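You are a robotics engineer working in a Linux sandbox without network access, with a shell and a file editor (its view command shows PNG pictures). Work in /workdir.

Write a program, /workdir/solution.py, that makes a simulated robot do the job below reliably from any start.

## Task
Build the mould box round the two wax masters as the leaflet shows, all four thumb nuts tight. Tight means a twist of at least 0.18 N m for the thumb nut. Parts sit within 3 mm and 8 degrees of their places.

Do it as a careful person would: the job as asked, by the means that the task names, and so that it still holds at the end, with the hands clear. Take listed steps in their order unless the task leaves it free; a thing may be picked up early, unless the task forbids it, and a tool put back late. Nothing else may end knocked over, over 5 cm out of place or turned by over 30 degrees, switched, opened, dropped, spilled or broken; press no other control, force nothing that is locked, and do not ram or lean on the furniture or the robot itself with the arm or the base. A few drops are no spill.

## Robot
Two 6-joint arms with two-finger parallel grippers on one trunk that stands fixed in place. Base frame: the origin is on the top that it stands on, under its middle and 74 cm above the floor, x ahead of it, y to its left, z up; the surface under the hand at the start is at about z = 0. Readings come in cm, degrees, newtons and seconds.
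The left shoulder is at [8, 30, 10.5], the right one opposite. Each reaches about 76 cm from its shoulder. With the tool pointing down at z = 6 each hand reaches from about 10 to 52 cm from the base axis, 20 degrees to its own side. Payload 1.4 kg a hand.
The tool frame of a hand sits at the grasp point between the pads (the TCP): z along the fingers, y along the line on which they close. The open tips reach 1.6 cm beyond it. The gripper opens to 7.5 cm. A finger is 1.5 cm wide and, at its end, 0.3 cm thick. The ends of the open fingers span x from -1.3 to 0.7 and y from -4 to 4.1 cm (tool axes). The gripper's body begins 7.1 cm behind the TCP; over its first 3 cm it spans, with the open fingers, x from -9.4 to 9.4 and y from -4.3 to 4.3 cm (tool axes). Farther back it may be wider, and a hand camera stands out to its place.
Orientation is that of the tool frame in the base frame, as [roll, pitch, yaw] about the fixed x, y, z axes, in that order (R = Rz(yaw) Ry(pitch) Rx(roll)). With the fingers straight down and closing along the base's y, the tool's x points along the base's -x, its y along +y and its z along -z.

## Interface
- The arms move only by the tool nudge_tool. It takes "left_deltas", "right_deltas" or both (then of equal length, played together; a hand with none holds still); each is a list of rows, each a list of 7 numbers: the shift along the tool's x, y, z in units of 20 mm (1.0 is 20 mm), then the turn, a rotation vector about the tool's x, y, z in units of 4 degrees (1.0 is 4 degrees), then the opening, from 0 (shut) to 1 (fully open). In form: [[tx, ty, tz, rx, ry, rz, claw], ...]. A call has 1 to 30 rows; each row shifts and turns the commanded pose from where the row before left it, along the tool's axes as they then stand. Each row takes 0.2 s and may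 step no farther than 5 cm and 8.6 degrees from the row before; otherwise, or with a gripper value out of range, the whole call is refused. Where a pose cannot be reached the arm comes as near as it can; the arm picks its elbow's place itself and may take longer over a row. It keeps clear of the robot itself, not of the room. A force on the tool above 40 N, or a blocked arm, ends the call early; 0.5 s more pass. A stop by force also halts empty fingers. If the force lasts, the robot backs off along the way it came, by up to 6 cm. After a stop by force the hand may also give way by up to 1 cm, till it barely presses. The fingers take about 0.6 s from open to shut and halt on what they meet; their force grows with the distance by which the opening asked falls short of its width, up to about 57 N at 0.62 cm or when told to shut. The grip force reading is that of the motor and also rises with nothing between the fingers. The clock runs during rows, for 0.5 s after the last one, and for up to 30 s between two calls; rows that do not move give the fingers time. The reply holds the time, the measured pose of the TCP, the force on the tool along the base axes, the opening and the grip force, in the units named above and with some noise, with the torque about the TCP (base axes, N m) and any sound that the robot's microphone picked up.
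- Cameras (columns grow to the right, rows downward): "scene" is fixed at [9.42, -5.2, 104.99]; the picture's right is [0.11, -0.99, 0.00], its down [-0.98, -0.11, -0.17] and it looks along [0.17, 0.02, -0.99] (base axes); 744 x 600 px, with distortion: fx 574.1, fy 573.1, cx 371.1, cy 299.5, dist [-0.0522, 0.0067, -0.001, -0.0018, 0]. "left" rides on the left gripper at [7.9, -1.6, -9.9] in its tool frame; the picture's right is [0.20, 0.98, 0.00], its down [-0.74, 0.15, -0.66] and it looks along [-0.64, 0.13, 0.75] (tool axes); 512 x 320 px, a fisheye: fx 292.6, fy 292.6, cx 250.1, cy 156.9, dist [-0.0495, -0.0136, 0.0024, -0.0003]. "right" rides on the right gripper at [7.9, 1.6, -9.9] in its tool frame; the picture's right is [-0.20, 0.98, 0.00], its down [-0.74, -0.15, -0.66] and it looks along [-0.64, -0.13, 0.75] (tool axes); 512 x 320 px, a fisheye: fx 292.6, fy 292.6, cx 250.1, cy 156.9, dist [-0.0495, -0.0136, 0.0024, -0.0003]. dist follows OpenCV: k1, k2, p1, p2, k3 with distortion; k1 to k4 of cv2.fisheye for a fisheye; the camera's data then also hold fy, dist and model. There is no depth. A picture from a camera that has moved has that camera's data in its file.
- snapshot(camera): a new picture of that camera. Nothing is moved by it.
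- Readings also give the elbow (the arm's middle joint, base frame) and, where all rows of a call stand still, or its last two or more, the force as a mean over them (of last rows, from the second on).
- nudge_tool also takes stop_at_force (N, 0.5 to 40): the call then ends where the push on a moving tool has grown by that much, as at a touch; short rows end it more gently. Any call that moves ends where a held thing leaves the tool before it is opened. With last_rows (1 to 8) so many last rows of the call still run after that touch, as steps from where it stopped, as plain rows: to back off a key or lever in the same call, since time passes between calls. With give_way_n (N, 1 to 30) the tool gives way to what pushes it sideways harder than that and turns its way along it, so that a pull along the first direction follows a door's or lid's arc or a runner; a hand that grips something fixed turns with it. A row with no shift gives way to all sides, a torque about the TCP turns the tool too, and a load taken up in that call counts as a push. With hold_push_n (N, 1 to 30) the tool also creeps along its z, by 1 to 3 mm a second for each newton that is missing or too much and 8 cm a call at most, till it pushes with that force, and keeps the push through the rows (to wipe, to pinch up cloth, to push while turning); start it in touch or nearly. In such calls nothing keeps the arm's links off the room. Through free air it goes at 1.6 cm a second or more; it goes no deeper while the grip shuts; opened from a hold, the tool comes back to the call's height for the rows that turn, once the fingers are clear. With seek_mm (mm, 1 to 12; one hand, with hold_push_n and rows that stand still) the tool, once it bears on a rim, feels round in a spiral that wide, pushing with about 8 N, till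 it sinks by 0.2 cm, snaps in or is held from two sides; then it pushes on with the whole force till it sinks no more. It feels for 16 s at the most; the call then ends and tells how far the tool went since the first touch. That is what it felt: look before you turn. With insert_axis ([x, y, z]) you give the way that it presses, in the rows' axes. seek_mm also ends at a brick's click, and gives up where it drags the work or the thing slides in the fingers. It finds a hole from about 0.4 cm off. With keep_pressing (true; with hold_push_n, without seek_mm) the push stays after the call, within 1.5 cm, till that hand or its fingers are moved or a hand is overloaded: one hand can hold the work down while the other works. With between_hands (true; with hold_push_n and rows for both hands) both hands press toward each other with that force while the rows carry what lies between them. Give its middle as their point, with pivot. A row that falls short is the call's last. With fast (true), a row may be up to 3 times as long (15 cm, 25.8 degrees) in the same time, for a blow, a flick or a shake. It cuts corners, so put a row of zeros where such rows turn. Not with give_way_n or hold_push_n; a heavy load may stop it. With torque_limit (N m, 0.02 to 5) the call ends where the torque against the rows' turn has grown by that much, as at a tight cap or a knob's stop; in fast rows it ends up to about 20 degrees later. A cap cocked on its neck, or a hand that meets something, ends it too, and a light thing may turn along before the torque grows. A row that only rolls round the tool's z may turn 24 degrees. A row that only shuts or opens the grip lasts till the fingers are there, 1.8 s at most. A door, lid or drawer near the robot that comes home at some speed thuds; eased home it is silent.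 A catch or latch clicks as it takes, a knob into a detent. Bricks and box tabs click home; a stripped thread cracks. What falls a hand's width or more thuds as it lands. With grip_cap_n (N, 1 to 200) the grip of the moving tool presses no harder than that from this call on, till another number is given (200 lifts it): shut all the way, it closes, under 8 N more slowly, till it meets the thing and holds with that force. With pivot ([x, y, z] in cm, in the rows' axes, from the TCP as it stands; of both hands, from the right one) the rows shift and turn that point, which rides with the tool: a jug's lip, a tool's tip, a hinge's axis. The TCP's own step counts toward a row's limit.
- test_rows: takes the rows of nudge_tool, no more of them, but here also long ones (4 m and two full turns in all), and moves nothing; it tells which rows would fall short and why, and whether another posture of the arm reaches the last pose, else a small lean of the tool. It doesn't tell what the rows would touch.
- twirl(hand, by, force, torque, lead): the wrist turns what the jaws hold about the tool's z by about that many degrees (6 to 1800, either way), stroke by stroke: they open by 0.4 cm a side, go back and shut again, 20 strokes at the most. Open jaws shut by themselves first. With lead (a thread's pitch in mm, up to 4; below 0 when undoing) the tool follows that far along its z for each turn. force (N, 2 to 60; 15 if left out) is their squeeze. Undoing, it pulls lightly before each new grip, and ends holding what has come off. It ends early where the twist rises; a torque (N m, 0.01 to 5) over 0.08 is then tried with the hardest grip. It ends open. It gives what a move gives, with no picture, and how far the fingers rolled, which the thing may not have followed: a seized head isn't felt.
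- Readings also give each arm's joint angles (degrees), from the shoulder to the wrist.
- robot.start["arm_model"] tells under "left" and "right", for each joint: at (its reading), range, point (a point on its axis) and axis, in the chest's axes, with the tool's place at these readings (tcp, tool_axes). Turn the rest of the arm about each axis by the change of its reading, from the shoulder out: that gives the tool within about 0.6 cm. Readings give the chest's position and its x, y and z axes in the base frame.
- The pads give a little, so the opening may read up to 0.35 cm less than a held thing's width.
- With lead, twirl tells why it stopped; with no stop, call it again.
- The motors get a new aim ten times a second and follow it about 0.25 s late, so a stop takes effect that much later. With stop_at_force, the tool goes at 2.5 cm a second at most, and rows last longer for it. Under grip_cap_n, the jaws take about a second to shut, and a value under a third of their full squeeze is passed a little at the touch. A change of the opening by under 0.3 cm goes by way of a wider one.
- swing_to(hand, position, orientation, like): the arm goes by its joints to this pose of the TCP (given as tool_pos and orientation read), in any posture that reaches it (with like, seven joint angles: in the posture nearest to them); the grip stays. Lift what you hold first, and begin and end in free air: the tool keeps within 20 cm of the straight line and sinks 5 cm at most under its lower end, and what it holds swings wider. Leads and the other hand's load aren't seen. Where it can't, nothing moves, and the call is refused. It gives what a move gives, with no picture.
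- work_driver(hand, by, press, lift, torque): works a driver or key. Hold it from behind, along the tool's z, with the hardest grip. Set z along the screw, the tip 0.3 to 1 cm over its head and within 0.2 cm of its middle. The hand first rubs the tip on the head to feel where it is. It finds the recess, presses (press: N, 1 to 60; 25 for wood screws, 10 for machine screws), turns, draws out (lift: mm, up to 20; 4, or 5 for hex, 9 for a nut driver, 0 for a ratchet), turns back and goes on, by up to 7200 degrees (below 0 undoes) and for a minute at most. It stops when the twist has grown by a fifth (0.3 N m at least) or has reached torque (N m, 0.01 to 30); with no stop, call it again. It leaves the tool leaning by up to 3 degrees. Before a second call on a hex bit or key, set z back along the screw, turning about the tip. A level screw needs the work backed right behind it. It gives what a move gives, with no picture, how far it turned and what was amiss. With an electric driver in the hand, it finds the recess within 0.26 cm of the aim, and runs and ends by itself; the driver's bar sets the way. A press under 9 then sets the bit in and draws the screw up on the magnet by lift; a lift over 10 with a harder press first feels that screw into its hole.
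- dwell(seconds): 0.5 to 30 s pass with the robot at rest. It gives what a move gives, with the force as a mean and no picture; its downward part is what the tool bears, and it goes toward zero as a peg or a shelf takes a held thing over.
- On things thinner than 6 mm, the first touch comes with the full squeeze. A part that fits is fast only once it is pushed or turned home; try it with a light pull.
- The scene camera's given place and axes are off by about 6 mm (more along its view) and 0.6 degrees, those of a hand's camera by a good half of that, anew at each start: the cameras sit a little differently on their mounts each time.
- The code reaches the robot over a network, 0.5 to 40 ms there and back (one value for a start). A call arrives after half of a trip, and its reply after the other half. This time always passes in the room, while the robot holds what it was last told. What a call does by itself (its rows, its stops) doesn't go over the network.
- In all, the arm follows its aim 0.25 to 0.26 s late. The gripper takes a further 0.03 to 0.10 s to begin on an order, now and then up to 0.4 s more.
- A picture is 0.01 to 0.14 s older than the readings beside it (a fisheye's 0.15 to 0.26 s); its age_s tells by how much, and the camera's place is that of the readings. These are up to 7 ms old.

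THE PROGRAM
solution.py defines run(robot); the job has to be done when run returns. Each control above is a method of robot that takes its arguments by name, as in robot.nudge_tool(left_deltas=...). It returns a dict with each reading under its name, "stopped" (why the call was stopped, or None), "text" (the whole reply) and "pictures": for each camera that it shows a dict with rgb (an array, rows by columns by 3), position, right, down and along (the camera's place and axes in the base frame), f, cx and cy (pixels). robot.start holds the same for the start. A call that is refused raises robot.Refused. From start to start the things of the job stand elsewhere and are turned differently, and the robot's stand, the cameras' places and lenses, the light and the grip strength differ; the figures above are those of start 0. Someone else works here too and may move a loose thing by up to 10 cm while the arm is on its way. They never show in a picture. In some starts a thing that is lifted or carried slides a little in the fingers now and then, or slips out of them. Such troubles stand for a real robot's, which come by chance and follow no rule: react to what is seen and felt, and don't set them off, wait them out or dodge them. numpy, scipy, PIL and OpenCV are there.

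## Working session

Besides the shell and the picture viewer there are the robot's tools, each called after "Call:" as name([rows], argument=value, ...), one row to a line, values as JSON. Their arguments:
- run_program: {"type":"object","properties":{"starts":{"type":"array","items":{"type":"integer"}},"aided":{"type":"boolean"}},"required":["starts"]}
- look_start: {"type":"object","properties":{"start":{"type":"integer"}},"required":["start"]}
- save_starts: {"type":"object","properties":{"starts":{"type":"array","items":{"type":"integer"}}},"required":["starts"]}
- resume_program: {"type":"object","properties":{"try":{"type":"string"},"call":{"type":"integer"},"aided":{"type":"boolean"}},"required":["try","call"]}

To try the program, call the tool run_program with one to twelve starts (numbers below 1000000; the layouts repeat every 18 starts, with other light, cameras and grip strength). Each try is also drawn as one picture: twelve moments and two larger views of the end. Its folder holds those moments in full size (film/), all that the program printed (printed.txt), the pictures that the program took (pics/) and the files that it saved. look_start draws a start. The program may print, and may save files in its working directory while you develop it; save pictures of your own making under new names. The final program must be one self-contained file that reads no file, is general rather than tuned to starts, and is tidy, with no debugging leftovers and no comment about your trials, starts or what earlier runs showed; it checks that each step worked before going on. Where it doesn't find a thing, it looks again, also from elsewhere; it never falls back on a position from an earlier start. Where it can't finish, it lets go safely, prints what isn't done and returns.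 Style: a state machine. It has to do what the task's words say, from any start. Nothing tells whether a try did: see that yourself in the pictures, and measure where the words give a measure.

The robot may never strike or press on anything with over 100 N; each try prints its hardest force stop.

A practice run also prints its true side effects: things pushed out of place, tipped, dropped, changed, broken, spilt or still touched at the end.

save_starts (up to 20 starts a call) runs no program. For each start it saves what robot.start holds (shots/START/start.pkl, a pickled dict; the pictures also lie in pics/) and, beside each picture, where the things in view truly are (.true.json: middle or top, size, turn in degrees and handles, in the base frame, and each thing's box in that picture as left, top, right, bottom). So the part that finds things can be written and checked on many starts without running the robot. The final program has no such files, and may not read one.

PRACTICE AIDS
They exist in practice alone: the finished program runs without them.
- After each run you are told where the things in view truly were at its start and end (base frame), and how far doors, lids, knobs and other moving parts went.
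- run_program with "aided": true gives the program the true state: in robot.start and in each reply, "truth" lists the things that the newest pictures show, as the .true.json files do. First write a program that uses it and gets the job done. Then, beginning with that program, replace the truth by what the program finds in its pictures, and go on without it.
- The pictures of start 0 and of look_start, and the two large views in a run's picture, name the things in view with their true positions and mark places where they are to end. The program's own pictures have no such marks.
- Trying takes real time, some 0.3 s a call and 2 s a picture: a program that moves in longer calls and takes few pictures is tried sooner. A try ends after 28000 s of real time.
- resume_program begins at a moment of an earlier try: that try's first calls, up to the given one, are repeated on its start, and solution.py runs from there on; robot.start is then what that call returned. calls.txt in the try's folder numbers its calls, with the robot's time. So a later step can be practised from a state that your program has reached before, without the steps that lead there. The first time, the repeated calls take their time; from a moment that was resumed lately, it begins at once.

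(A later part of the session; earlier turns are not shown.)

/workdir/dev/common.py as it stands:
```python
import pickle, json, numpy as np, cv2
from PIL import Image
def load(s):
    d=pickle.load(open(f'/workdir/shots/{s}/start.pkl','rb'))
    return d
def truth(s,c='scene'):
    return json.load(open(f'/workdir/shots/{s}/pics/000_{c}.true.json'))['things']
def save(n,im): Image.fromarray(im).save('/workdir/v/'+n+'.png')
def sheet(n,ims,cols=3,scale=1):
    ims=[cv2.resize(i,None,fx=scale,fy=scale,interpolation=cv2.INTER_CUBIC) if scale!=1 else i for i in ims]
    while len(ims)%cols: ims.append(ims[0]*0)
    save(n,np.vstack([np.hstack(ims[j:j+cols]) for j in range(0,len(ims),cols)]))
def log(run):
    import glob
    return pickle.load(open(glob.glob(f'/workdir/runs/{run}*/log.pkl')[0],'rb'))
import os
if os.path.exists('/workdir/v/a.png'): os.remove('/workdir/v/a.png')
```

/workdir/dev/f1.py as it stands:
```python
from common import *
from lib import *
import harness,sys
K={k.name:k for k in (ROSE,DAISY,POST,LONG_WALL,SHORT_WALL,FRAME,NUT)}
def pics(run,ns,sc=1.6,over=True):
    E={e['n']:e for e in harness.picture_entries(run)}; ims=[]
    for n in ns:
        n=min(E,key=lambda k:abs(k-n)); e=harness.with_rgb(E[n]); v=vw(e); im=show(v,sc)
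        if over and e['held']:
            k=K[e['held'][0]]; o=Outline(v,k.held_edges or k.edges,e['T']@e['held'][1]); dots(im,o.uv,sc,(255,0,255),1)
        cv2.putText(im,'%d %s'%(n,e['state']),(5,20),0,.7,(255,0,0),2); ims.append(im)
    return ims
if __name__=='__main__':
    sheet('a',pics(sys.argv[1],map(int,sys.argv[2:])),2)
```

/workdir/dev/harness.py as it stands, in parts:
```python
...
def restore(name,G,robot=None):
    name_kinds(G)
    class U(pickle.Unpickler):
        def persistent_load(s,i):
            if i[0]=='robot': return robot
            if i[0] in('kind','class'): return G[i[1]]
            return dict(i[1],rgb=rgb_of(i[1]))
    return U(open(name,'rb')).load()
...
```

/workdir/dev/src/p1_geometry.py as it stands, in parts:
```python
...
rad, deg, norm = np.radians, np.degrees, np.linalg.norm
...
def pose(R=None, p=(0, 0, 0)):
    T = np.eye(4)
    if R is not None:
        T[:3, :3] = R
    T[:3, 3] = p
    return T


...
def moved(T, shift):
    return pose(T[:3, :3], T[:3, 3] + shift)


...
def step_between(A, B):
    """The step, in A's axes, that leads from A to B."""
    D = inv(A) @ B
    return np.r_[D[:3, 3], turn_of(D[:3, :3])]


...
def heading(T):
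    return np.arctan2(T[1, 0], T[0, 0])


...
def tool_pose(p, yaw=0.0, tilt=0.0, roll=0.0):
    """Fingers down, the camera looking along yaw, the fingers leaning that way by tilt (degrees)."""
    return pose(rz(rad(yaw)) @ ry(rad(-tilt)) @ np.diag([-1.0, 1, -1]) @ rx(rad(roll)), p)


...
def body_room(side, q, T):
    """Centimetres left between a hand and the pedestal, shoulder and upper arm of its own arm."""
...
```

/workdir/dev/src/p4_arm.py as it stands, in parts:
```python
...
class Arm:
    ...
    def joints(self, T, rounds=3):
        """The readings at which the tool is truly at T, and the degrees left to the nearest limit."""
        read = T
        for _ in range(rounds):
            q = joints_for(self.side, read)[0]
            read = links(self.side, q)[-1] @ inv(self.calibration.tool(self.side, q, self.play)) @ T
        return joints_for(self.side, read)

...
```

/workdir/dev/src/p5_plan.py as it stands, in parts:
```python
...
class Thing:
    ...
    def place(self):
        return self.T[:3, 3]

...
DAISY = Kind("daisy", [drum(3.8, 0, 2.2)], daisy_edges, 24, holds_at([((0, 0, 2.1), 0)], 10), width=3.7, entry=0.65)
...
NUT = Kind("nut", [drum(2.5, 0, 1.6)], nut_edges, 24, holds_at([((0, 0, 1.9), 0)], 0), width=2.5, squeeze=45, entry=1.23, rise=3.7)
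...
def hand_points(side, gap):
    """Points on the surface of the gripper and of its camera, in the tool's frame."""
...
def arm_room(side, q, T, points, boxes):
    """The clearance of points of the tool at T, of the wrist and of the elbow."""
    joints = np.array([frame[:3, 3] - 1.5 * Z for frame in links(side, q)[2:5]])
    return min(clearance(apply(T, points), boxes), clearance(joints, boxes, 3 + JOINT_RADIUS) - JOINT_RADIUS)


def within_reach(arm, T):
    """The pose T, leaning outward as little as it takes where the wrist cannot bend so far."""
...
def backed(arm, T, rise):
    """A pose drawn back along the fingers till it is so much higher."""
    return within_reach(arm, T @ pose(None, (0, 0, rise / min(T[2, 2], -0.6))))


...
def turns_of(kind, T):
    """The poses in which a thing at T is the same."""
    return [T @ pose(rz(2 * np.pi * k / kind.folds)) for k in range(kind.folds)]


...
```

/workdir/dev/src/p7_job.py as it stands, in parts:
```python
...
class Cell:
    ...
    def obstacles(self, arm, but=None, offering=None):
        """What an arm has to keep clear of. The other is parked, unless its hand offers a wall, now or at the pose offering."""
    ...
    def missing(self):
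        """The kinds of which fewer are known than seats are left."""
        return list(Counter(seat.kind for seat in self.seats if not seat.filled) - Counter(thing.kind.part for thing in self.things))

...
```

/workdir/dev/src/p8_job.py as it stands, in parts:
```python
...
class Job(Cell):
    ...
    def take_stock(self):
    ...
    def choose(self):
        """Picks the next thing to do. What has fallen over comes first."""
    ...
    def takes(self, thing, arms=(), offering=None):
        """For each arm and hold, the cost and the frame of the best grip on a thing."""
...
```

Call:
run_program(starts=[100,101,102,103,104,105,106,107,108,109,110,111])

```text
start 100: the simulator could not run this start; take another

start 101: the program ran to its end; ended at 1664 s after 714 calls; force stops 0; side effects: none; picture: runs/033_start101/film.png
truly, at the start (base frame, cm): red master rose middle [36.3, 7.3, 1.3], turned -101.0 degrees; yellow master daisy middle [18.3, -24.4, 1.1], turned -120.0 degrees; grooved post middle [9.7, 14.2, 2.3], turned 44.0 degrees; grooved post middle [30.1, 33.3, 2.3], turned 91.0 degrees; grooved post middle [43.0, 2.2, 2.3], turned 119.0 degrees; grooved post middle [29.2, 18.2, 2.3], turned -12.0 degrees; long amber wall middle [39.8, -30.6, 3.0], turned -78.0 degrees; long amber wall middle [35.7, -31.5, 3.0], turned -78.0 degrees; short amber wall middle [31.6, -32.3, 3.0], turned -78.0 degrees; short amber wall middle [27.4, -33.2, 3.0], turned -78.0 degrees; blue top frame middle [43.0, -12.3, 1.6], turned -92.0 degrees; thumb nut middle [40.2, 23.1, 0.8], turned -171.0 degrees; thumb nut middle [31.3, 26.9, 0.8], turned -16.0 degrees; thumb nut middle [22.4, 4.0, 0.8], turned 151.0 degrees; thumb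 nut middle [13.8, 6.6, 0.8], turned 24.0 degrees; wall rest middle [33.6, -31.9, 0.9], turned -78.0 degrees
truly, at the end (base frame, cm): red master rose middle [27.5, -7.9, 2.9], turned -114.0 degrees; yellow master daisy middle [27.5, -13.1, 2.7], turned -43.0 degrees; grooved post middle [23.5, -4.5, 3.8], turned 91.0 degrees; grooved post middle [31.5, -4.5, 3.8], turned -1.0 degrees; grooved post middle [23.5, -16.5, 3.8], turned 91.0 degrees; grooved post middle [31.5, -16.5, 3.8], turned -92.0 degrees; long amber wall middle [23.5, -10.5, 3.8], turned 90.0 degrees; long amber wall middle [31.5, -10.5, 3.8], turned 90.0 degrees; short amber wall middle [27.5, -16.4, 3.8], turned 0.0 degrees; short amber wall middle [27.5, -4.5, 3.8], turned 0.0 degrees; blue top frame middle [27.5, -10.4, 6.5], turned -90.0 degrees; thumb nut middle [31.5, -4.5, 7.7], turned -176.0 degrees; thumb nut middle [23.5, -4.5, 7.7], turned -28.0 degrees; thumb nut middle [31.5, -16.5, 7.7], turned -171.0 degrees; thumb nut middle [23.5, -16.5, 7.7], turned 55.0 degrees; wall rest middle [33.5, -31.9, 0.9], turned -78.0 degrees
The mould box is built and its nuts are tight.
clock 1664 cpu 219 calls 714

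start 102: the simulator could not run this start; take another

start 103: the simulator could not run this start; take another

start 104: the simulator could not run this start; take another

start 105: the program ran to its end; ended at 1664 s after 739 calls; force stops 0; side effects: none; picture: runs/033_start105/film.png
truly, at the start (base frame, cm): red master rose middle [14.8, -2.7, 1.3], turned 107.0 degrees; yellow master daisy middle [29.1, 14.7, 1.1], turned -159.0 degrees; grooved post middle [32.4, -12.8, 2.3], turned -105.0 degrees; grooved post middle [39.4, 29.0, 2.3], turned -25.0 degrees; grooved post middle [6.4, 12.2, 2.3], turned 101.0 degrees; grooved post middle [47.1, 16.4, 2.3], turned -72.0 degrees; long amber wall middle [56.2, -25.9, 3.0], turned -96.0 degrees; long amber wall middle [52.0, -25.5, 3.0], turned -96.0 degrees; short amber wall middle [47.8, -25.0, 3.0], turned -96.0 degrees; short amber wall middle [43.7, -24.6, 3.0], turned -96.0 degrees; blue top frame middle [49.0, -0.5, 1.6], turned -106.0 degrees; thumb nut middle [29.9, 20.4, 0.8], turned 41.0 degrees; thumb nut middle [35.5, 12.2, 0.8], turned -154.0 degrees; thumb nut middle [51.4, 38.3, 0.8], turned -131.0 degrees; thumb nut middle [36.3, 35.0, 0.8], turned -42.0 degrees; wall rest middle [49.9, -25.3, 0.9], turned -96.0 degrees
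truly, at the end (base frame, cm): red master rose middle [32.5, 2.1, 2.9], turned 144.0 degrees; yellow master daisy middle [32.4, -3.1, 2.7], turned -176.0 degrees; grooved post middle [36.5, -6.5, 3.8], turned -90.0 degrees; grooved post middle [28.5, -6.5, 3.8], turned -91.0 degrees; grooved post middle [28.5, 5.5, 3.8], turned -180.0 degrees; grooved post middle [36.5, 5.5, 3.8], turned -90.0 degrees; long amber wall middle [36.6, -0.4, 3.8], turned -90.0 degrees; long amber wall middle [28.5, -0.5, 3.8], turned -90.0 degrees; short amber wall middle [32.6, 5.5, 3.8], turned -180.0 degrees; short amber wall middle [32.6, -6.5, 3.8], turned -180.0 degrees; blue top frame middle [32.5, -0.4, 6.5], turned -90.0 degrees; thumb nut middle [36.5, -6.5, 7.7], turned 46.0 degrees; thumb nut middle [28.5, -6.5, 7.7], turned 161.0 degrees; thumb nut middle [36.5, 5.5, 7.7], turned -135.0 degrees; thumb nut middle [28.5, 5.5, 7.7], turned -13.0 degrees; wall rest middle [49.9, -25.3, 0.9], turned -96.0 degrees
The mould box is built and its nuts are tight.
clock 1664 cpu 222 calls 739

start 106: the simulator could not run this start; take another

start 107: the program ran to its end; ended at 1747 s after 784 calls; force stops 0; side effects: none; picture: runs/033_start107/film.png
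truly, at the start (base frame, cm): red master rose middle [26.7, -19.6, 1.3], turned -40.0 degrees; yellow master daisy middle [14.0, -23.1, 1.1], turned 167.0 degrees; grooved post middle [42.2, -21.1, 2.3], turned -113.0 degrees; grooved post middle [30.8, 9.2, 2.3], turned -180.0 degrees; grooved post middle [20.6, 5.7, 2.3], turned -99.0 degrees; grooved post middle [15.4, 9.8, 2.3], turned -71.0 degrees; long amber wall middle [41.3, -34.4, 3.0], turned -91.0 degrees; long amber wall middle [37.1, -34.4, 3.0], turned -91.0 degrees; short amber wall middle [32.9, -34.3, 3.0], turned -91.0 degrees; short amber wall middle [28.7, -34.3, 3.0], turned -91.0 degrees; blue top frame middle [48.3, -6.8, 1.6], turned -92.0 degrees; thumb nut middle [23.9, 29.5, 0.8], turned 87.0 degrees; thumb nut middle [36.4, 34.2, 0.8], turned -21.0 degrees; thumb nut middle [38.3, 9.2, 0.8], turned -147.0 degrees; thumb nut middle [28.9, 24.7, 0.8], turned -5.0 degrees; wall rest middle [35.0, -34.4, 0.9], turned -91.0 degrees
truly, at the end (base frame, cm): red master rose middle [32.5, -2.9, 2.9], turned -18.0 degrees; yellow master daisy middle [32.5, -8.1, 2.7], turned 135.0 degrees; grooved post middle [36.5, -11.5, 3.8], turned -88.0 degrees; grooved post middle [36.5, 0.5, 3.8], turned 91.0 degrees; grooved post middle [28.5, -11.5, 3.8], turned 179.0 degrees; grooved post middle [28.5, 0.5, 3.8], turned -91.0 degrees; long amber wall middle [28.5, -5.5, 3.8], turned 90.0 degrees; long amber wall middle [36.5, -5.5, 3.8], turned 90.0 degrees; short amber wall middle [32.6, -11.5, 3.8], turned 0.0 degrees; short amber wall middle [32.5, 0.4, 3.8], turned 0.0 degrees; blue top frame middle [32.4, -5.5, 6.5], turned -90.0 degrees; thumb nut middle [28.5, 0.5, 7.7], turned 71.0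 degrees; thumb nut middle [28.5, -11.5, 7.7], turned -61.0 degrees; thumb nut middle [36.5, -11.5, 7.7], turned -99.0 degrees; thumb nut middle [36.5, 0.5, 7.7], turned 8.0 degrees; wall rest middle [35.0, -34.4, 0.9], turned -91.0 degrees
The mould box is built and its nuts are tight.
clock 1747 cpu 236 calls 784

start 108: the simulator could not run this start; take another

start 109: the program ran to its end; ended at 1844 s after 825 calls; force stops 0; side effects: none; picture: runs/033_start109/film.png
truly, at the start (base frame, cm): red master rose middle [16.5, -25.2, 1.3], turned -134.0 degrees; yellow master daisy middle [10.3, -7.2, 1.1], turned -100.0 degrees; grooved post middle [48.8, -1.4, 2.3], turned 37.0 degrees; grooved post middle [19.3, 17.1, 2.3], turned 15.0 degrees; grooved post middle [44.1, -3.2, 2.3], turned -175.0 degrees; grooved post middle [8.2, 5.5, 2.3], turned 21.0 degrees; long amber wall middle [34.9, -47.3, 3.0], turned -114.0 degrees; long amber wall middle [31.1, -45.6, 3.0], turned -114.0 degrees; short amber wall middle [27.2, -43.9, 3.0], turned -114.0 degrees; short amber wall middle [23.4, -42.2, 3.0], turned -114.0 degrees; blue top frame middle [47.6, -20.5, 1.6], turned -89.0 degrees; thumb nut middle [52.8, 14.7, 0.8], turned 5.0 degrees; thumb nut middle [32.3, 3.5, 0.8], turned -101.0 degrees; thumb nut middle [31.6, 16.2, 0.8], turned 116.0 degrees; wall rest middle [29.2, -44.7, 0.9], turned -114.0 degrees; leaflet middle [65.7, -5.2, 14.0], turned -93.0 degrees
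truly, at the end (base frame, cm): red master rose middle [32.5, -12.9, 2.9], turned -75.0 degrees; yellow master daisy middle [32.4, -18.1, 2.7], turned -139.0 degrees; grooved post middle [28.5, -9.5, 3.8], turned -1.0 degrees; grooved post middle [36.5, -9.5, 3.8], turned -89.0 degrees; grooved post middle [36.5, -21.5, 3.8], turned 180.0 degrees; grooved post middle [28.4, -21.5, 3.8], turned -90.0 degrees; long amber wall middle [36.4, -15.5, 3.8], turned 90.0 degrees; long amber wall middle [28.4, -15.4, 3.8], turned 90.0 degrees; short amber wall middle [32.5, -21.5, 3.8], turned 0.0 degrees; short amber wall middle [32.5, -9.6, 3.8], turned 0.0 degrees; blue top frame middle [32.5, -15.5, 6.5], turned -90.0 degrees; thumb nut middle [28.5, -21.5, 7.7], turned 148.0 degrees; thumb nut middle [28.5, -9.5, 7.7], turned -7.0 degrees; thumb nut middle [36.5, -21.5, 7.7], turned -79.0 degrees; thumb nut middle [36.5, -9.5, 7.7], turned -151.0 degrees; wall rest middle [29.1, -44.7, 0.9], turned -114.0 degrees
lift: stopped in row 11 (right hand): the held thing left the tool; the comm
approach: the nut is not where it was
approach: the fallen nut is not where it was
The mould box is built and its nuts are tight.
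clock 1844 cpu 251 calls 825

start 110: the program ran to its end; ended at 280 s after 111 calls; force stops 0; side effects: none; picture: runs/033_start110/film.png
truly, at the start (base frame, cm): red master rose middle [53.5, 24.1, 1.3], turned -155.0 degrees; grooved post middle [43.2, 8.7, 2.3], turned 77.0 degrees; grooved post middle [26.3, 18.6, 2.3], turned 122.0 degrees; grooved post middle [31.3, 3.0, 2.3], turned -156.0 degrees; grooved post middle [41.5, 17.4, 2.3], turned 164.0 degrees; long amber wall middle [40.1, -46.4, 3.0], turned -129.0 degrees; long amber wall middle [36.8, -43.7, 3.0], turned -129.0 degrees; short amber wall middle [33.6, -41.1, 3.0], turned -129.0 degrees; short amber wall middle [30.3, -38.5, 3.0], turned -129.0 degrees; blue top frame middle [48.5, -9.9, 1.6], turned -97.0 degrees; thumb nut middle [34.3, 10.6, 0.8], turned -167.0 degrees; thumb nut middle [35.8, 24.1, 0.8], turned -53.0 degrees; thumb nut middle [50.1, 12.4, 0.8], turned -44.0 degrees; thumb nut middle [20.3, 12.5, 0.8], turned -171.0 degrees; wall rest middle [35.2, -42.4, 0.9], turned -129.0 degrees; mould box plate middle [32.5, -15.5, 4.1], turned -90.0 degrees
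truly, at the end (base frame, cm): red master rose middle [32.5, -12.9, 2.9], turned 147.0 degrees; yellow master daisy middle [12.4, -30.4, 1.1], turned 127.0 degrees; grooved post middle [43.2, 8.7, 2.3], turned 77.0 degrees; grooved post middle [26.3, 18.6, 2.3], turned 122.0 degrees; grooved post middle [31.3, 3.0, 2.3], turned -156.0 degrees; grooved post middle [41.5, 17.4, 2.3], turned 164.0 degrees; long amber wall middle [40.1, -46.4, 3.0], turned -129.0 degrees; long amber wall middle [36.8, -43.7, 3.0], turned -129.0 degrees; short amber wall middle [33.6, -41.1, 3.0], turned -129.0 degrees; short amber wall middle [30.3, -38.5, 3.0], turned -129.0 degrees; blue top frame middle [48.5, -9.9, 1.6], turned -97.0 degrees; thumb nut middle [34.3, 10.6, 0.8], turned -167.0 degrees; thumb nut middle [35.8, 24.1, 0.8], turned -53.0 degrees; thumb nut middle [50.1, 12.4, 0.8], turned -44.0 degrees; thumb nut middle [20.3, 12.5, 0.8], turned -171.0 degrees; wall rest middle [35.2, -42.4, 0.9], turned -129.0 degrees
approach: the daisy is not where it was
Not done: daisy, post, post, post, post, long wall, long wall, short wall, short wall, frame, nut, nut, nut, nut
clock 280 cpu 133 calls 111

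start 111: the simulator could not run this start; take another
```

```bash
cd /workdir/runs; ls -d 033*; ls 033_start100 2>/dev/null | head; df -h /workdir /tmp | tail -2; free -m | head -2; du -sh /workdir/runs; awk '$1>=66' 033_start110/trace.txt | grep -v sight | cut -c1-150 | head -60
```

```text
033_start100
033_start101
033_start102
033_start103
033_start104
033_start105
033_start106
033_start107
033_start108
033_start109
033_start110
033_start111
ck
log.pkl
own
pics
printed.txt
solution.py
trace.txt
/dev/vda        252G  8.4G   73G  11% /
/dev/vda        252G  8.4G   73G  11% /
               total        used        free      shared  buff/cache   available
Mem:            3984         310        3749          13          97        3674
6.9G	/workdir/runs
70 == take_stock 128
70 stock [ 32.3  -15.73  -0.01] [59.5 -7.5] 44.0 [('wall rest', [34.5, -42.5]), ('long wall', [39.9, -46.7]), ('long wall', [36.7, -44.2]), ('short wa
70 == choose 128
70 task rose [53.39 24.   -0.03] left cost 3.0 tilt 30 [0.  2.6 1.6] sweep 0 lean 0 seat
70 == approach 128
74 locate 0.80 share 1.00 level 0.28 z 0.02 lean 0.0 [-0.01  0.    0.01]
74 == grip 161
78 locate 0.62 share 1.00 level 0.28 z 0.17 lean 0.0 [-0.15 -0.15  0.14]
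81 gap 3.48 off [-0.18 -0.13 -0.18]
81 == lift 176
83   in hand 0.62 share 0.72 [0.03 0.06 0.02] [-0.32  0.01  1.65] gap 3.48
83   in hand 0.62 share 0.72 [0.04 0.06 0.02] [-0.31 -0.03  1.55] gap 3.48
83 == carry 179
85   in hand 0.57 share 0.73 [ 0.06  0.05 -0.06] [0.02 0.19 2.23] gap 3.48
85   in hand 0.60 share 0.70 [-0.17  0.09  0.24] [-0.12 -5.45  2.05] gap 3.48
85 == slip_on 193
87   in hand 0.60 share 0.71 [ 0.06  0.05 -0.04] [0.06 0.31 1.33] gap 3.48
87   in hand 0.64 share 0.64 [-0.25  0.11  0.28] [ -0.37 -12.15   1.93] gap 3.48
93    at [-0.04 -0.02  1.19] lean 0.2 [0.9, -3.6, 0.0] gap 3.48
96    at [0.13 0.02 0.53] lean 0.4 [-0.4, -0.8, -0.5] gap 3.48
97    at [0.05 0.12 0.11] lean 0.4 [0.0, -0.7, 1.6] gap 3.48
98    at [0.06 0.1  0.1 ] lean 0.4 [-0.3, -0.3, 1.5] gap 3.48
98 == release 217
100 == inspect 221
101 PLACED rose 0.76 share 0.60 [ 0.05 -0.03  0.01] lean 0.6
101 == choose 221
101 task daisy [ 18.6  -26.97  -0.01] right cost 3.5 tilt 10 [-0.  -2.6  1.6] sweep 0 lean 0 seat
101 == approach 221
105 TROUBLE the daisy is not where it was
105 == recover 240
107 == choose 243
107 == search 243
110 == choose 247
110 == finish 247
```

```bash
cd /workdir/runs; for s in 101 105 107 109; do echo "-- $s"; grep -E "TROUBLE|RETRY|SLID|fallen|RELAY|>>" 033_start$s/trace.txt | grep -v "torque\|twist" | cut -c1-140; done
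```

```text
-- 101
-- 105
-- 107
-- 109
320 RETRY
338 RETRY
340 SLID
585   >> stopped in row 11 (right hand): the held thing left the tool; the commanded pose is now the measured one
585 TROUBLE stopped in row 11 (right hand): the held thing left the tool; the commanded pose is now the measured one
591 task fallen nut [29.46 16.14 -0.  ] left cost 2.9 tilt 10 [ 2.96 39.24  0.09] sweep 0 lean 38 RELAY
693 TROUBLE the nut is not where it was
695 task fallen nut [35.24 24.58  0.04] left cost 2.7 tilt 10 [ 3.98 27.35  0.09] sweep 0 lean 38 RELAY
699 TROUBLE the fallen nut is not where it was
```

```bash
cd /workdir/runs; for s in 100 101 102 103 104 105 106 107 108 109 110 111; do d=033_start$s; echo "$s begin $(stat -c %y $d/solution.py | cut -c12-19) first $(stat -c %y $d/ck/$(ls $d/ck | head -1) | cut -c12-19) last $(stat -c %y $d/trace.txt | cut -c12-19) $(grep == $d/trace.txt | tail -1) | $(tail -n 2 $d/printed.txt | tr '\n' ' ' | cut -c1-120)"; done; for s in 100 102 103 104 106 108 111; do echo "-- $s"; grep -E "TROUBLE|RETRY|SLID|fallen|RELAY|>>" 033_start$s/trace.txt | grep -v "torque\|twist" | cut -c1-140; done
```

```text
100 begin 21:34:40 first 21:34:42 last 21:37:16 65 == take_stock 130 | 
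101 begin 21:34:21 first 21:34:22 last 22:37:09 713 == finish 1660 | The mould box is built and its nuts are tight. clock 1664 cpu 219 calls 714 
102 begin 21:34:19 first 21:34:20 last 21:37:09 69 == take_stock 141 | 
103 begin 21:34:42 first 21:34:43 last 21:37:24 68 == take_stock 132 | 
104 begin 21:34:20 first 21:34:21 last 21:37:05 70 == take_stock 138 | 
105 begin 21:34:17 first 21:34:19 last 22:36:05 738 == finish 1660 | The mould box is built and its nuts are tight. clock 1664 cpu 222 calls 739 
106 begin 21:34:39 first 21:34:41 last 21:37:26 70 == take_stock 141 | 
107 begin 21:34:04 first 21:34:05 last 22:39:23 783 == finish 1743 | The mould box is built and its nuts are tight. clock 1747 cpu 236 calls 784 
108 begin 21:34:02 first 21:34:04 last 21:38:00 68 == choose 134 | 
109 begin 21:34:04 first 21:34:06 last 22:40:50 824 == finish 1841 | The mould box is built and its nuts are tight. clock 1844 cpu 251 calls 825 
110 begin 21:34:03 first 21:34:05 last 21:51:42 110 == finish 247 | Not done: daisy, post, post, post, post, long wall, long wall, short wall, short wall, frame, nut, nut, nut, nut clock 2
111 begin 21:34:36 first 21:34:38 last 21:37:20 70 == take_stock 134 | 
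-- 100
-- 102
-- 103
-- 104
-- 106
-- 108
-- 111
```

```bash
uptime; cd /workdir/runs; for s in 101 105 107 108 109 110; do d=033_start$s; echo "$s $(for f in $(ls $d/ck | sed -n 4,7p); do echo -n "${f:9} $(stat -c %y $d/ck/$f | cut -c12-19)  "; done)"; done; cd /workdir/dev; cat > j3.py <<'E'
import resource,time,sys
import lib; from lib import *
import harness
lib.note=lambda *a:None
G=vars(lib)
class R:
    Refused=Exception
print('import',resource.getrusage(0).ru_maxrss//1024)
import glob
j=harness.restore(sorted(glob.glob('/workdir/runs/%s/ck/*take_stock'%sys.argv[1]))[0],G,R())
print('restored',resource.getrusage(0).ru_maxrss//1024,len(j.shots)); t=time.process_time()
j.take_stock(); print('stock',resource.getrusage(0).ru_maxrss//1024,time.process_time()-t); t=time.process_time()
j.choose(); print('choose',resource.getrusage(0).ru_maxrss//1024,time.process_time()-t)
E
OMP_NUM_THREADS=1 python3 j3.py 033_start100
```

```text
 23:38:29 up 16:15,  0 users,  load average: 0.06, 0.01, 0.00
101 take_stock 21:37:00  choose 21:48:24  approach 21:48:51  grip 21:48:58  
105 take_stock 21:36:59  choose 21:48:35  approach 21:48:57  grip 21:49:03  
107 take_stock 21:36:48  choose 21:48:31  approach 21:48:55  grip 21:49:05  
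108 take_stock 21:36:40  choose 21:38:00  
109 take_stock 21:36:48  choose 21:38:41  approach 21:48:41  grip 21:48:54  
110 take_stock 21:36:42  choose 21:38:06  approach 21:38:43  grip 21:48:20  
import 95
restored 108 29
stock 440 15.147334352
choose 440 7.268669955
```

```bash
cd /workdir/dev; grep -n "\.smooth\|\.colour" src/*.py | cut -c1-170; python3 f1.py 033_start110 105 110; cat > j4.py <<'E'
import sys,glob,time
import lib; from lib import *
import harness
lib.note=print
G=vars(lib)
class R:
    Refused=Exception
def load(run,pat): return harness.restore(sorted(glob.glob('/workdir/runs/%s/ck/%s'%(run,pat)))[-1],G,R())
if __name__=='__main__':
    j=load('033_start110','0110_*choose')
    print([(t.kind.name,t.place.round(1)) for t in j.things if t.kind.part in (DAISY,NUT)], j.missing())
    d=[t for t in j.things if t.kind is DAISY][0]
    print([(a.side,k,c[0]) for (a,k),c in j.takes(d).items() if c[0]<99])
    for arm in j.arms.values():
      boxes=j.obstacles(arm,d)
      for tilt in (-60,-52,-45,-38,-30,-20,-10,0,10,30,45,52,60):
        best=[]
        for T in turns_of(DAISY,d.T):
            T=T@tool_pose((0,0,2.1),0,tilt); poses=[within_reach(arm,T),backed(arm,T,6),backed(arm,T,3),backed(arm,moved(T,2*Z),4.5)]
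            ps=[arm.joints(P,1) for P in poses]; m=min(p[1] for p in ps); room=min(arm_room(arm.side,q,P,hand_points(arm.side,5.7),boxes) for P,(q,_) in zip(poses,ps))
            best.append((min(m/3,room/.15),round(m,1),round(room,2),round(deg(heading(T))),deg(ps[0][0]).round(),round(deg(norm(step_between(T,poses[0])[3:])))))
        print(arm.side,tilt,max(best,key=lambda b:b[0])[1:])
E
python3 j4.py
```

```text
src/p2_view.py:27:        self.smooth = cv2.GaussianBlur(self.rgb.astype(np.float32), (0, 0), 0.5) + 10
src/p2_view.py:28:        self.colour = np.log(self.smooth) @ OPPONENTS
src/p2_view.py:180:        contrast = self.contrast(sample(self.view.colour, places + side) - sample(self.view.colour, places - side))
src/p2_view.py:188:        profile = sum(sample(self.view.smooth, places + k * self.along[:, None]) for k in (-1.2, 0, 1.2))
src/p6_find.py:17:    colours = sample(view.colour, uv)[view.shows(uv)]
src/p6_find.py:20:    light, green, warm = np.moveaxis(cv2.GaussianBlur(view.colour - table.astype(np.float32), (0, 0), 0.8), -1, 0)
[('nut', array([35.7, 24.1,  0. ])), ('nut', array([34. , 10.7, -0. ])), ('nut', array([49.9, 12.3, -0. ])), ('nut', array([20.3, 12.5, -0. ])), ('daisy', array([ 12.1, -30.4,  -0. ]))] []
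[]
left -60 (np.float64(-31.2), np.float64(-2.85), -120, array([ -73.,   51.,   -0.,  -12.,  -40., -149.]), 0)
left -52 (np.float64(-41.6), np.float64(-3.53), -105, array([ -77.,   45.,    6.,  -11.,  -22., -160.]), 0)
left -45 (np.float64(-41.2), np.float64(-3.83), 180, array([-71.,  81., -76.,  82., -43., -61.]), 21)
left -38 (np.float64(-38.2), np.float64(-4.46), 180, array([-72.,  79., -76.,  82., -37., -65.]), 18)
left -30 (np.float64(-29.8), np.float64(-5.06), -165, array([-73.,  78., -76.,  83., -31., -85.]), 6)
left -20 (np.float64(-23.4), np.float64(-4.91), -150, array([ -75.,   76.,  -76.,   83.,  -20., -103.]), 0)
left -10 (np.float64(-16.4), np.float64(-4.43), -135, array([ -78.,   74.,  -76.,   83.,   -9., -121.]), 2)
left 0 (np.float64(-20.6), np.float64(-5.02), -120, array([ -81.,   73.,  -76.,   82.,   -1., -139.]), 10)
left 10 (np.float64(-11.4), np.float64(-5.19), -135, array([ -83.,   73.,  -76.,   81.,    7., -126.]), 17)
left 30 (np.float64(-21.8), np.float64(-5.81), 0, array([-80.,  73., -76.,  82., -31., 104.]), 15)
left 45 (np.float64(-17.5), np.float64(-5.62), 0, array([-76.,  75., -76.,  81., -44., 112.]), 22)
left 52 (np.float64(-14.7), np.float64(-4.75), 0, array([-75.,  76., -76.,  80., -51., 117.]), 27)
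left 60 (np.float64(-25.9), np.float64(-3.97), 15, array([-73.,  78., -76.,  82., -61.,  97.]), 9)
right -60 (np.float64(-0.4), np.float64(-2.85), 180, array([-1., 35., 41., 75.,  2., -1.]), 0)
right -52 (np.float64(0.1), np.float64(-1.6), 180, array([-1., 26., 44., 72.,  2., -1.]), 0)
right -45 (np.float64(-2.6), np.float64(-0.45), 180, array([-1., 19., 46., 70.,  2., -1.]), 0)
right -38 (np.float64(-1.8), np.float64(-0.0), 150, array([-22.,  10.,  50.,  67.,   7.,   6.]), 0)
right -30 (np.float64(-3.8), np.float64(0.14), 165, array([-11.,   2.,  53.,  66.,   4.,   3.]), 0)
right -20 (np.float64(-4.6), np.float64(-0.33), 135, array([-30., -13.,  58.,  64.,   8.,  15.]), 0)
right -10 (np.float64(-5.7), np.float64(-0.15), 135, array([-26., -26.,  61.,  64.,   5.,  19.]), 0)
right 0 (np.float64(-11.7), np.float64(-0.13), 135, array([-21., -39.,  64.,  65.,   2.,  24.]), 0)
right 10 (np.float64(-13.7), np.float64(-0.65), 150, array([ -8., -52.,  66.,  66.,  -2.,  22.]), 0)
right 30 (np.float64(-13.4), np.float64(-2.38), 180, array([ -9., -84.,  70.,  73.,   6.,  -7.]), 0)
right 45 (np.float64(-45.9), np.float64(-2.51), 165, array([-46., -73.,  69.,  74.,  22., -23.]), 22)
right 52 (np.float64(-48.3), np.float64(-2.5), 165, array([-24., -43.,  65.,  64.,  11.,  -4.]), 49)
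right 60 (np.float64(-53.0), np.float64(-2.42), 165, array([  6., -40.,  64.,  64.,  -7.,  21.]), 56)
```

View /workdir/v/a.png

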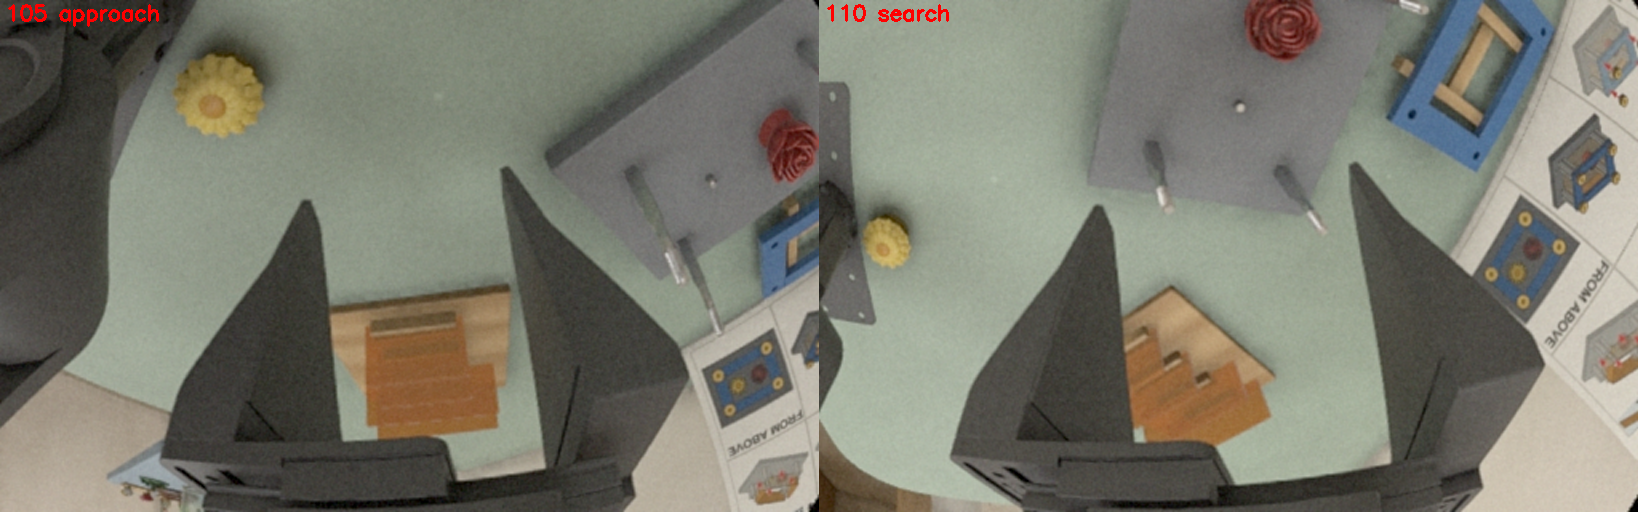

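```bash
cd /workdir/dev; sed -n 169,181p src/p1*; grep -n -A6 "def tool_pose" src/p1*; cat > j5.py <<'E'
from j4 import *
j=load('033_start110','0110_*choose')
d=[t for t in j.things if t.kind is DAISY][0]; arm=j.arms['right']; boxes=j.obstacles(arm,d)
for back in (0,.6,1.1):
  for tilt in (-70,-62,-52,-45,-38,-30,-20):
        best=[]
        for T in turns_of(DAISY,d.T):
            T=T@tool_pose((0,0,1.9),0,tilt)@pose(None,(0,0,-back)); poses=[within_reach(arm,T),backed(arm,T,6),backed(arm,T,3),backed(arm,moved(T,2*Z),4.5)]
            ps=[arm.joints(P,1) for P in poses]; m=min(p[1] for p in ps); room=min(arm_room(arm.side,q,P,hand_points(arm.side,5.7),boxes) for P,(q,_) in zip(poses,ps))
            best.append((min(m/3,room/.15),round(float(m),1),round(float(room),2),round(deg(heading(T))),deg(ps[0][0]).round(),[round(float(body_room('right',q,P)),1) for P,(q,_) in zip(poses,ps)]))
        print(back,tilt,max(best,key=lambda b:b[0])[1:])
E
python3 j5.py; grep -h "not where it was" /workdir/runs/0[0-3]*/printed.txt | sort | uniq -c
```

```text
    fore = FOREARM_RISE - np.arctan2(up - UPPER_ARM * np.cos(shoulder), out - UPPER_ARM * np.sin(shoulder))
    q = np.array([azimuth, shoulder, fore - shoulder, pitch - fore, swing, np.arctan2(rest[2, 1], rest[1, 1])])
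    stretch = UPPER_ARM + FOREARM - 0.2 - span
    return q, min(deg(np.minimum(q - JOINT_LOW, JOINT_HIGH - q).min()), 5 * stretch, 4 * body_room(side, q, T))


def jacobian(frames):
    """Steps of the tool, in its own axes, per radian of each joint."""
    tool = frames[-1]
    axes = np.array([F[:3, k] for F, k in zip(frames, JOINT_AXES)])
    arms = tool[:3, 3] - np.array([F[:3, 3] for F in frames[:6]])
    return np.vstack([(np.cross(axes, arms) @ tool[:3, :3]).T, (axes @ tool[:3, :3]).T])

110:def tool_pose(p, yaw=0.0, tilt=0.0, roll=0.0):
111-    """Fingers down, the camera looking along yaw, the fingers leaning that way by tilt (degrees)."""
112-    return pose(rz(rad(yaw)) @ ry(rad(-tilt)) @ np.diag([-1.0, 1, -1]) @ rx(rad(roll)), p)
113-
114-
115-# ======================================================================================
116-# Arm kinematics. Joints: azimuth, shoulder, elbow, wrist pitch, wrist side, wrist roll.
0 -70 (-0.8, -4.56, 180, array([-1., 45., 37., 78.,  2., -1.]), [-0.1, 4.7, 3.0, 3.3])
0 -62 (-0.5, -3.35, 180, array([-1., 37., 40., 75.,  2., -1.]), [-0.0, 4.2, 2.6, 3.0])
0 -52 (0.1, -1.8, 180, array([-1., 27., 44., 72.,  2., -1.]), [0.0, 3.4, 2.0, 2.4])
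0 -45 (-2.5, -0.65, 180, array([-1., 19., 47., 69.,  2., -1.]), [-0.7, 2.5, 1.2, 1.7])
0 -38 (-2.8, 0.03, 165, array([-12.,  11.,  50.,  67.,   5.,   3.]), [-1.0, 1.9, 0.4, 1.2])
0 -30 (-4.5, -0.06, 165, array([-11.,   2.,  53.,  65.,   4.,   3.]), [-1.1, 1.0, -0.5, 0.6])
0 -20 (-5.0, -0.33, 135, array([-30., -13.,  59.,  63.,   8.,  15.]), [-1.4, 0.4, 0.0, -0.2])
0.6 -70 (1.3, -4.35, 180, array([-1., 45., 35., 79.,  2., -1.]), [0.5, 4.9, 3.1, 3.6])
0.6 -62 (1.5, -3.06, 180, array([-1., 37., 38., 76.,  2., -1.]), [0.5, 4.4, 2.8, 3.2])
0.6 -52 (1.5, -1.43, 180, array([-1., 27., 42., 73.,  2., -1.]), [0.3, 3.6, 2.2, 2.6])
0.6 -45 (-1.3, -0.22, 180, array([-1., 19., 45., 71.,  2., -1.]), [-0.4, 2.7, 1.4, 1.9])
0.6 -38 (-0.4, 0.31, 150, array([-22.,  10.,  49.,  68.,   7.,   6.]), [-0.2, 2.2, 1.1, 1.7])
0.6 -30 (-2.3, 0.26, 150, array([-22.,   1.,  52.,  66.,   7.,   7.]), [-0.5, 1.6, 0.6, 1.2])
0.6 -20 (-4.6, -0.13, 135, array([-30., -13.,  57.,  65.,   7.,  15.]), [-1.5, 0.4, 0.1, -0.2])
1.1 -70 (3.2, -4.18, 180, array([-1., 45., 34., 81.,  2., -1.]), [0.9, 5.1, 3.3, 3.8])
1.1 -62 (3.2, -2.83, 180, array([-1., 37., 37., 78.,  2., -1.]), [0.9, 4.6, 2.9, 3.4])
1.1 -52 (2.4, -1.13, 180, array([-1., 27., 41., 74.,  2., -1.]), [0.5, 3.8, 2.3, 2.8])
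1.1 -45 (0.7, 0.13, 165, array([-12.,  19.,  44.,  72.,   5.,   2.]), [-0.1, 2.9, 1.7, 2.1])
1.1 -38 (0.8, 0.7, 150, array([-23.,  10.,  48.,  69.,   7.,   6.]), [0.1, 2.3, 1.2, 1.8])
1.1 -30 (-0.4, 0.69, 150, array([-22.,   1.,  51.,  68.,   7.,   7.]), [-0.0, 1.8, 0.7, 1.3])
1.1 -20 (-4.8, 0.04, 135, array([-30., -14.,  56.,  66.,   7.,  14.]), [-1.3, 0.5, 0.2, -0.2])
      1 approach: the daisy is not where it was
      1 approach: the fallen nut is not where it was
      1 approach: the fallen post is not where it was
      1 approach: the fallen rose is not where it was
      7 approach: the nut is not where it was
      3 approach: the post is not where it was
      2 approach: the rose is not where it was
```

```bash
cd /workdir/dev; awk '$1>=583 && $1<=612 || $1>=688 && $1<=712' /workdir/runs/033_start109/trace.txt | grep -v "sight\|==" | cut -c1-130; python3 f1.py 033_start109 591 693 699 704
```

```text
584 gap 2.44 off [ 0.12 -0.02 -0.19]
585   >> stopped in row 11 (right hand): the held thing left the tool; the commanded pose is now the measured one
585 TROUBLE stopped in row 11 (right hand): the held thing left the tool; the commanded pose is now the measured one
591 task fallen nut [29.46 16.14 -0.  ] left cost 2.9 tilt 10 [ 2.96 39.24  0.09] sweep 0 lean 38 RELAY
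595 locate 0.91 share 1.00 level 0.23 z -0.00 lean 0.0 [0.   0.01 0.01]
598 locate 0.90 share 1.00 level 0.23 z 0.12 lean 0.0 [-0.12  0.04  0.12]
601 gap 2.41 off [-0.11  0.05 -0.1 ]
603   in hand 0.74 share 0.64 [ 0.11  0.02 -0.09] [-0.02  0.16 -0.02] gap 2.41
603   in hand 0.79 share 0.62 [ 0.19  0.01 -0.19] [-0.09  0.36 -0.05] gap 2.41
605   in hand 0.77 share 0.64 [ 0.12  0.02 -0.1 ] [-0.03  0.14 -0.02] gap 2.41
605   in hand 0.83 share 0.62 [ 0.22 -0.   -0.26] [-0.07 -0.84 -0.04] gap 2.41
607    at [0.15 0.02 0.28] lean 38.1 [1.8, 0.8, 4.3] gap 2.41
609 task nut [52.53 15.77  0.01] left cost 3.5 tilt 19 [-4.   6.   7.7] sweep 140 lean 0 seat
612 locate 0.90 share 1.00 level 0.23 z 0.03 lean 0.0 [-0.02  0.    0.02]
688    nut 0.85 [-0.04 -0.02  0.07]
689 task nut [35.15 25.02  0.  ] right cost 4.6 tilt 45 [4.  6.  7.7] sweep 160 lean 0 seat
693 TROUBLE the nut is not where it was
695 task fallen nut [35.24 24.58  0.04] left cost 2.7 tilt 10 [ 3.98 27.35  0.09] sweep 0 lean 38 RELAY
699 TROUBLE the fallen nut is not where it was
701 task nut [35.13 24.78  0.  ] left cost 5.4 tilt 30 [4.  6.  7.7] sweep 109 lean 0 seat
704 locate 0.79 share 1.00 level 0.28 z 0.04 lean 0.0 [-0.06  0.01  0.04]
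706 locate 0.59 share 1.00 level 0.26 z 0.08 lean 0.1 [ 0.03 -0.02  0.04]
707 gap 2.44 off [0.01 0.06 0.03]
709   in hand 0.71 share 0.55 [ 0.03  0.02 -0.13] [-0.06 -0.17  0.04] gap 2.44
709   in hand 0.73 share 0.54 [ 0.06  0.01 -0.18] [-0.07 -0.24  0.04] gap 2.44
711   in hand 0.70 share 0.55 [ 0.03  0.01 -0.13] [-0.07 -0.18  0.05] gap 2.44
711   in hand 0.73 share 0.54 [ 0.07  0.01 -0.18] [-0.09 -0.3   0.05] gap 2.44
```

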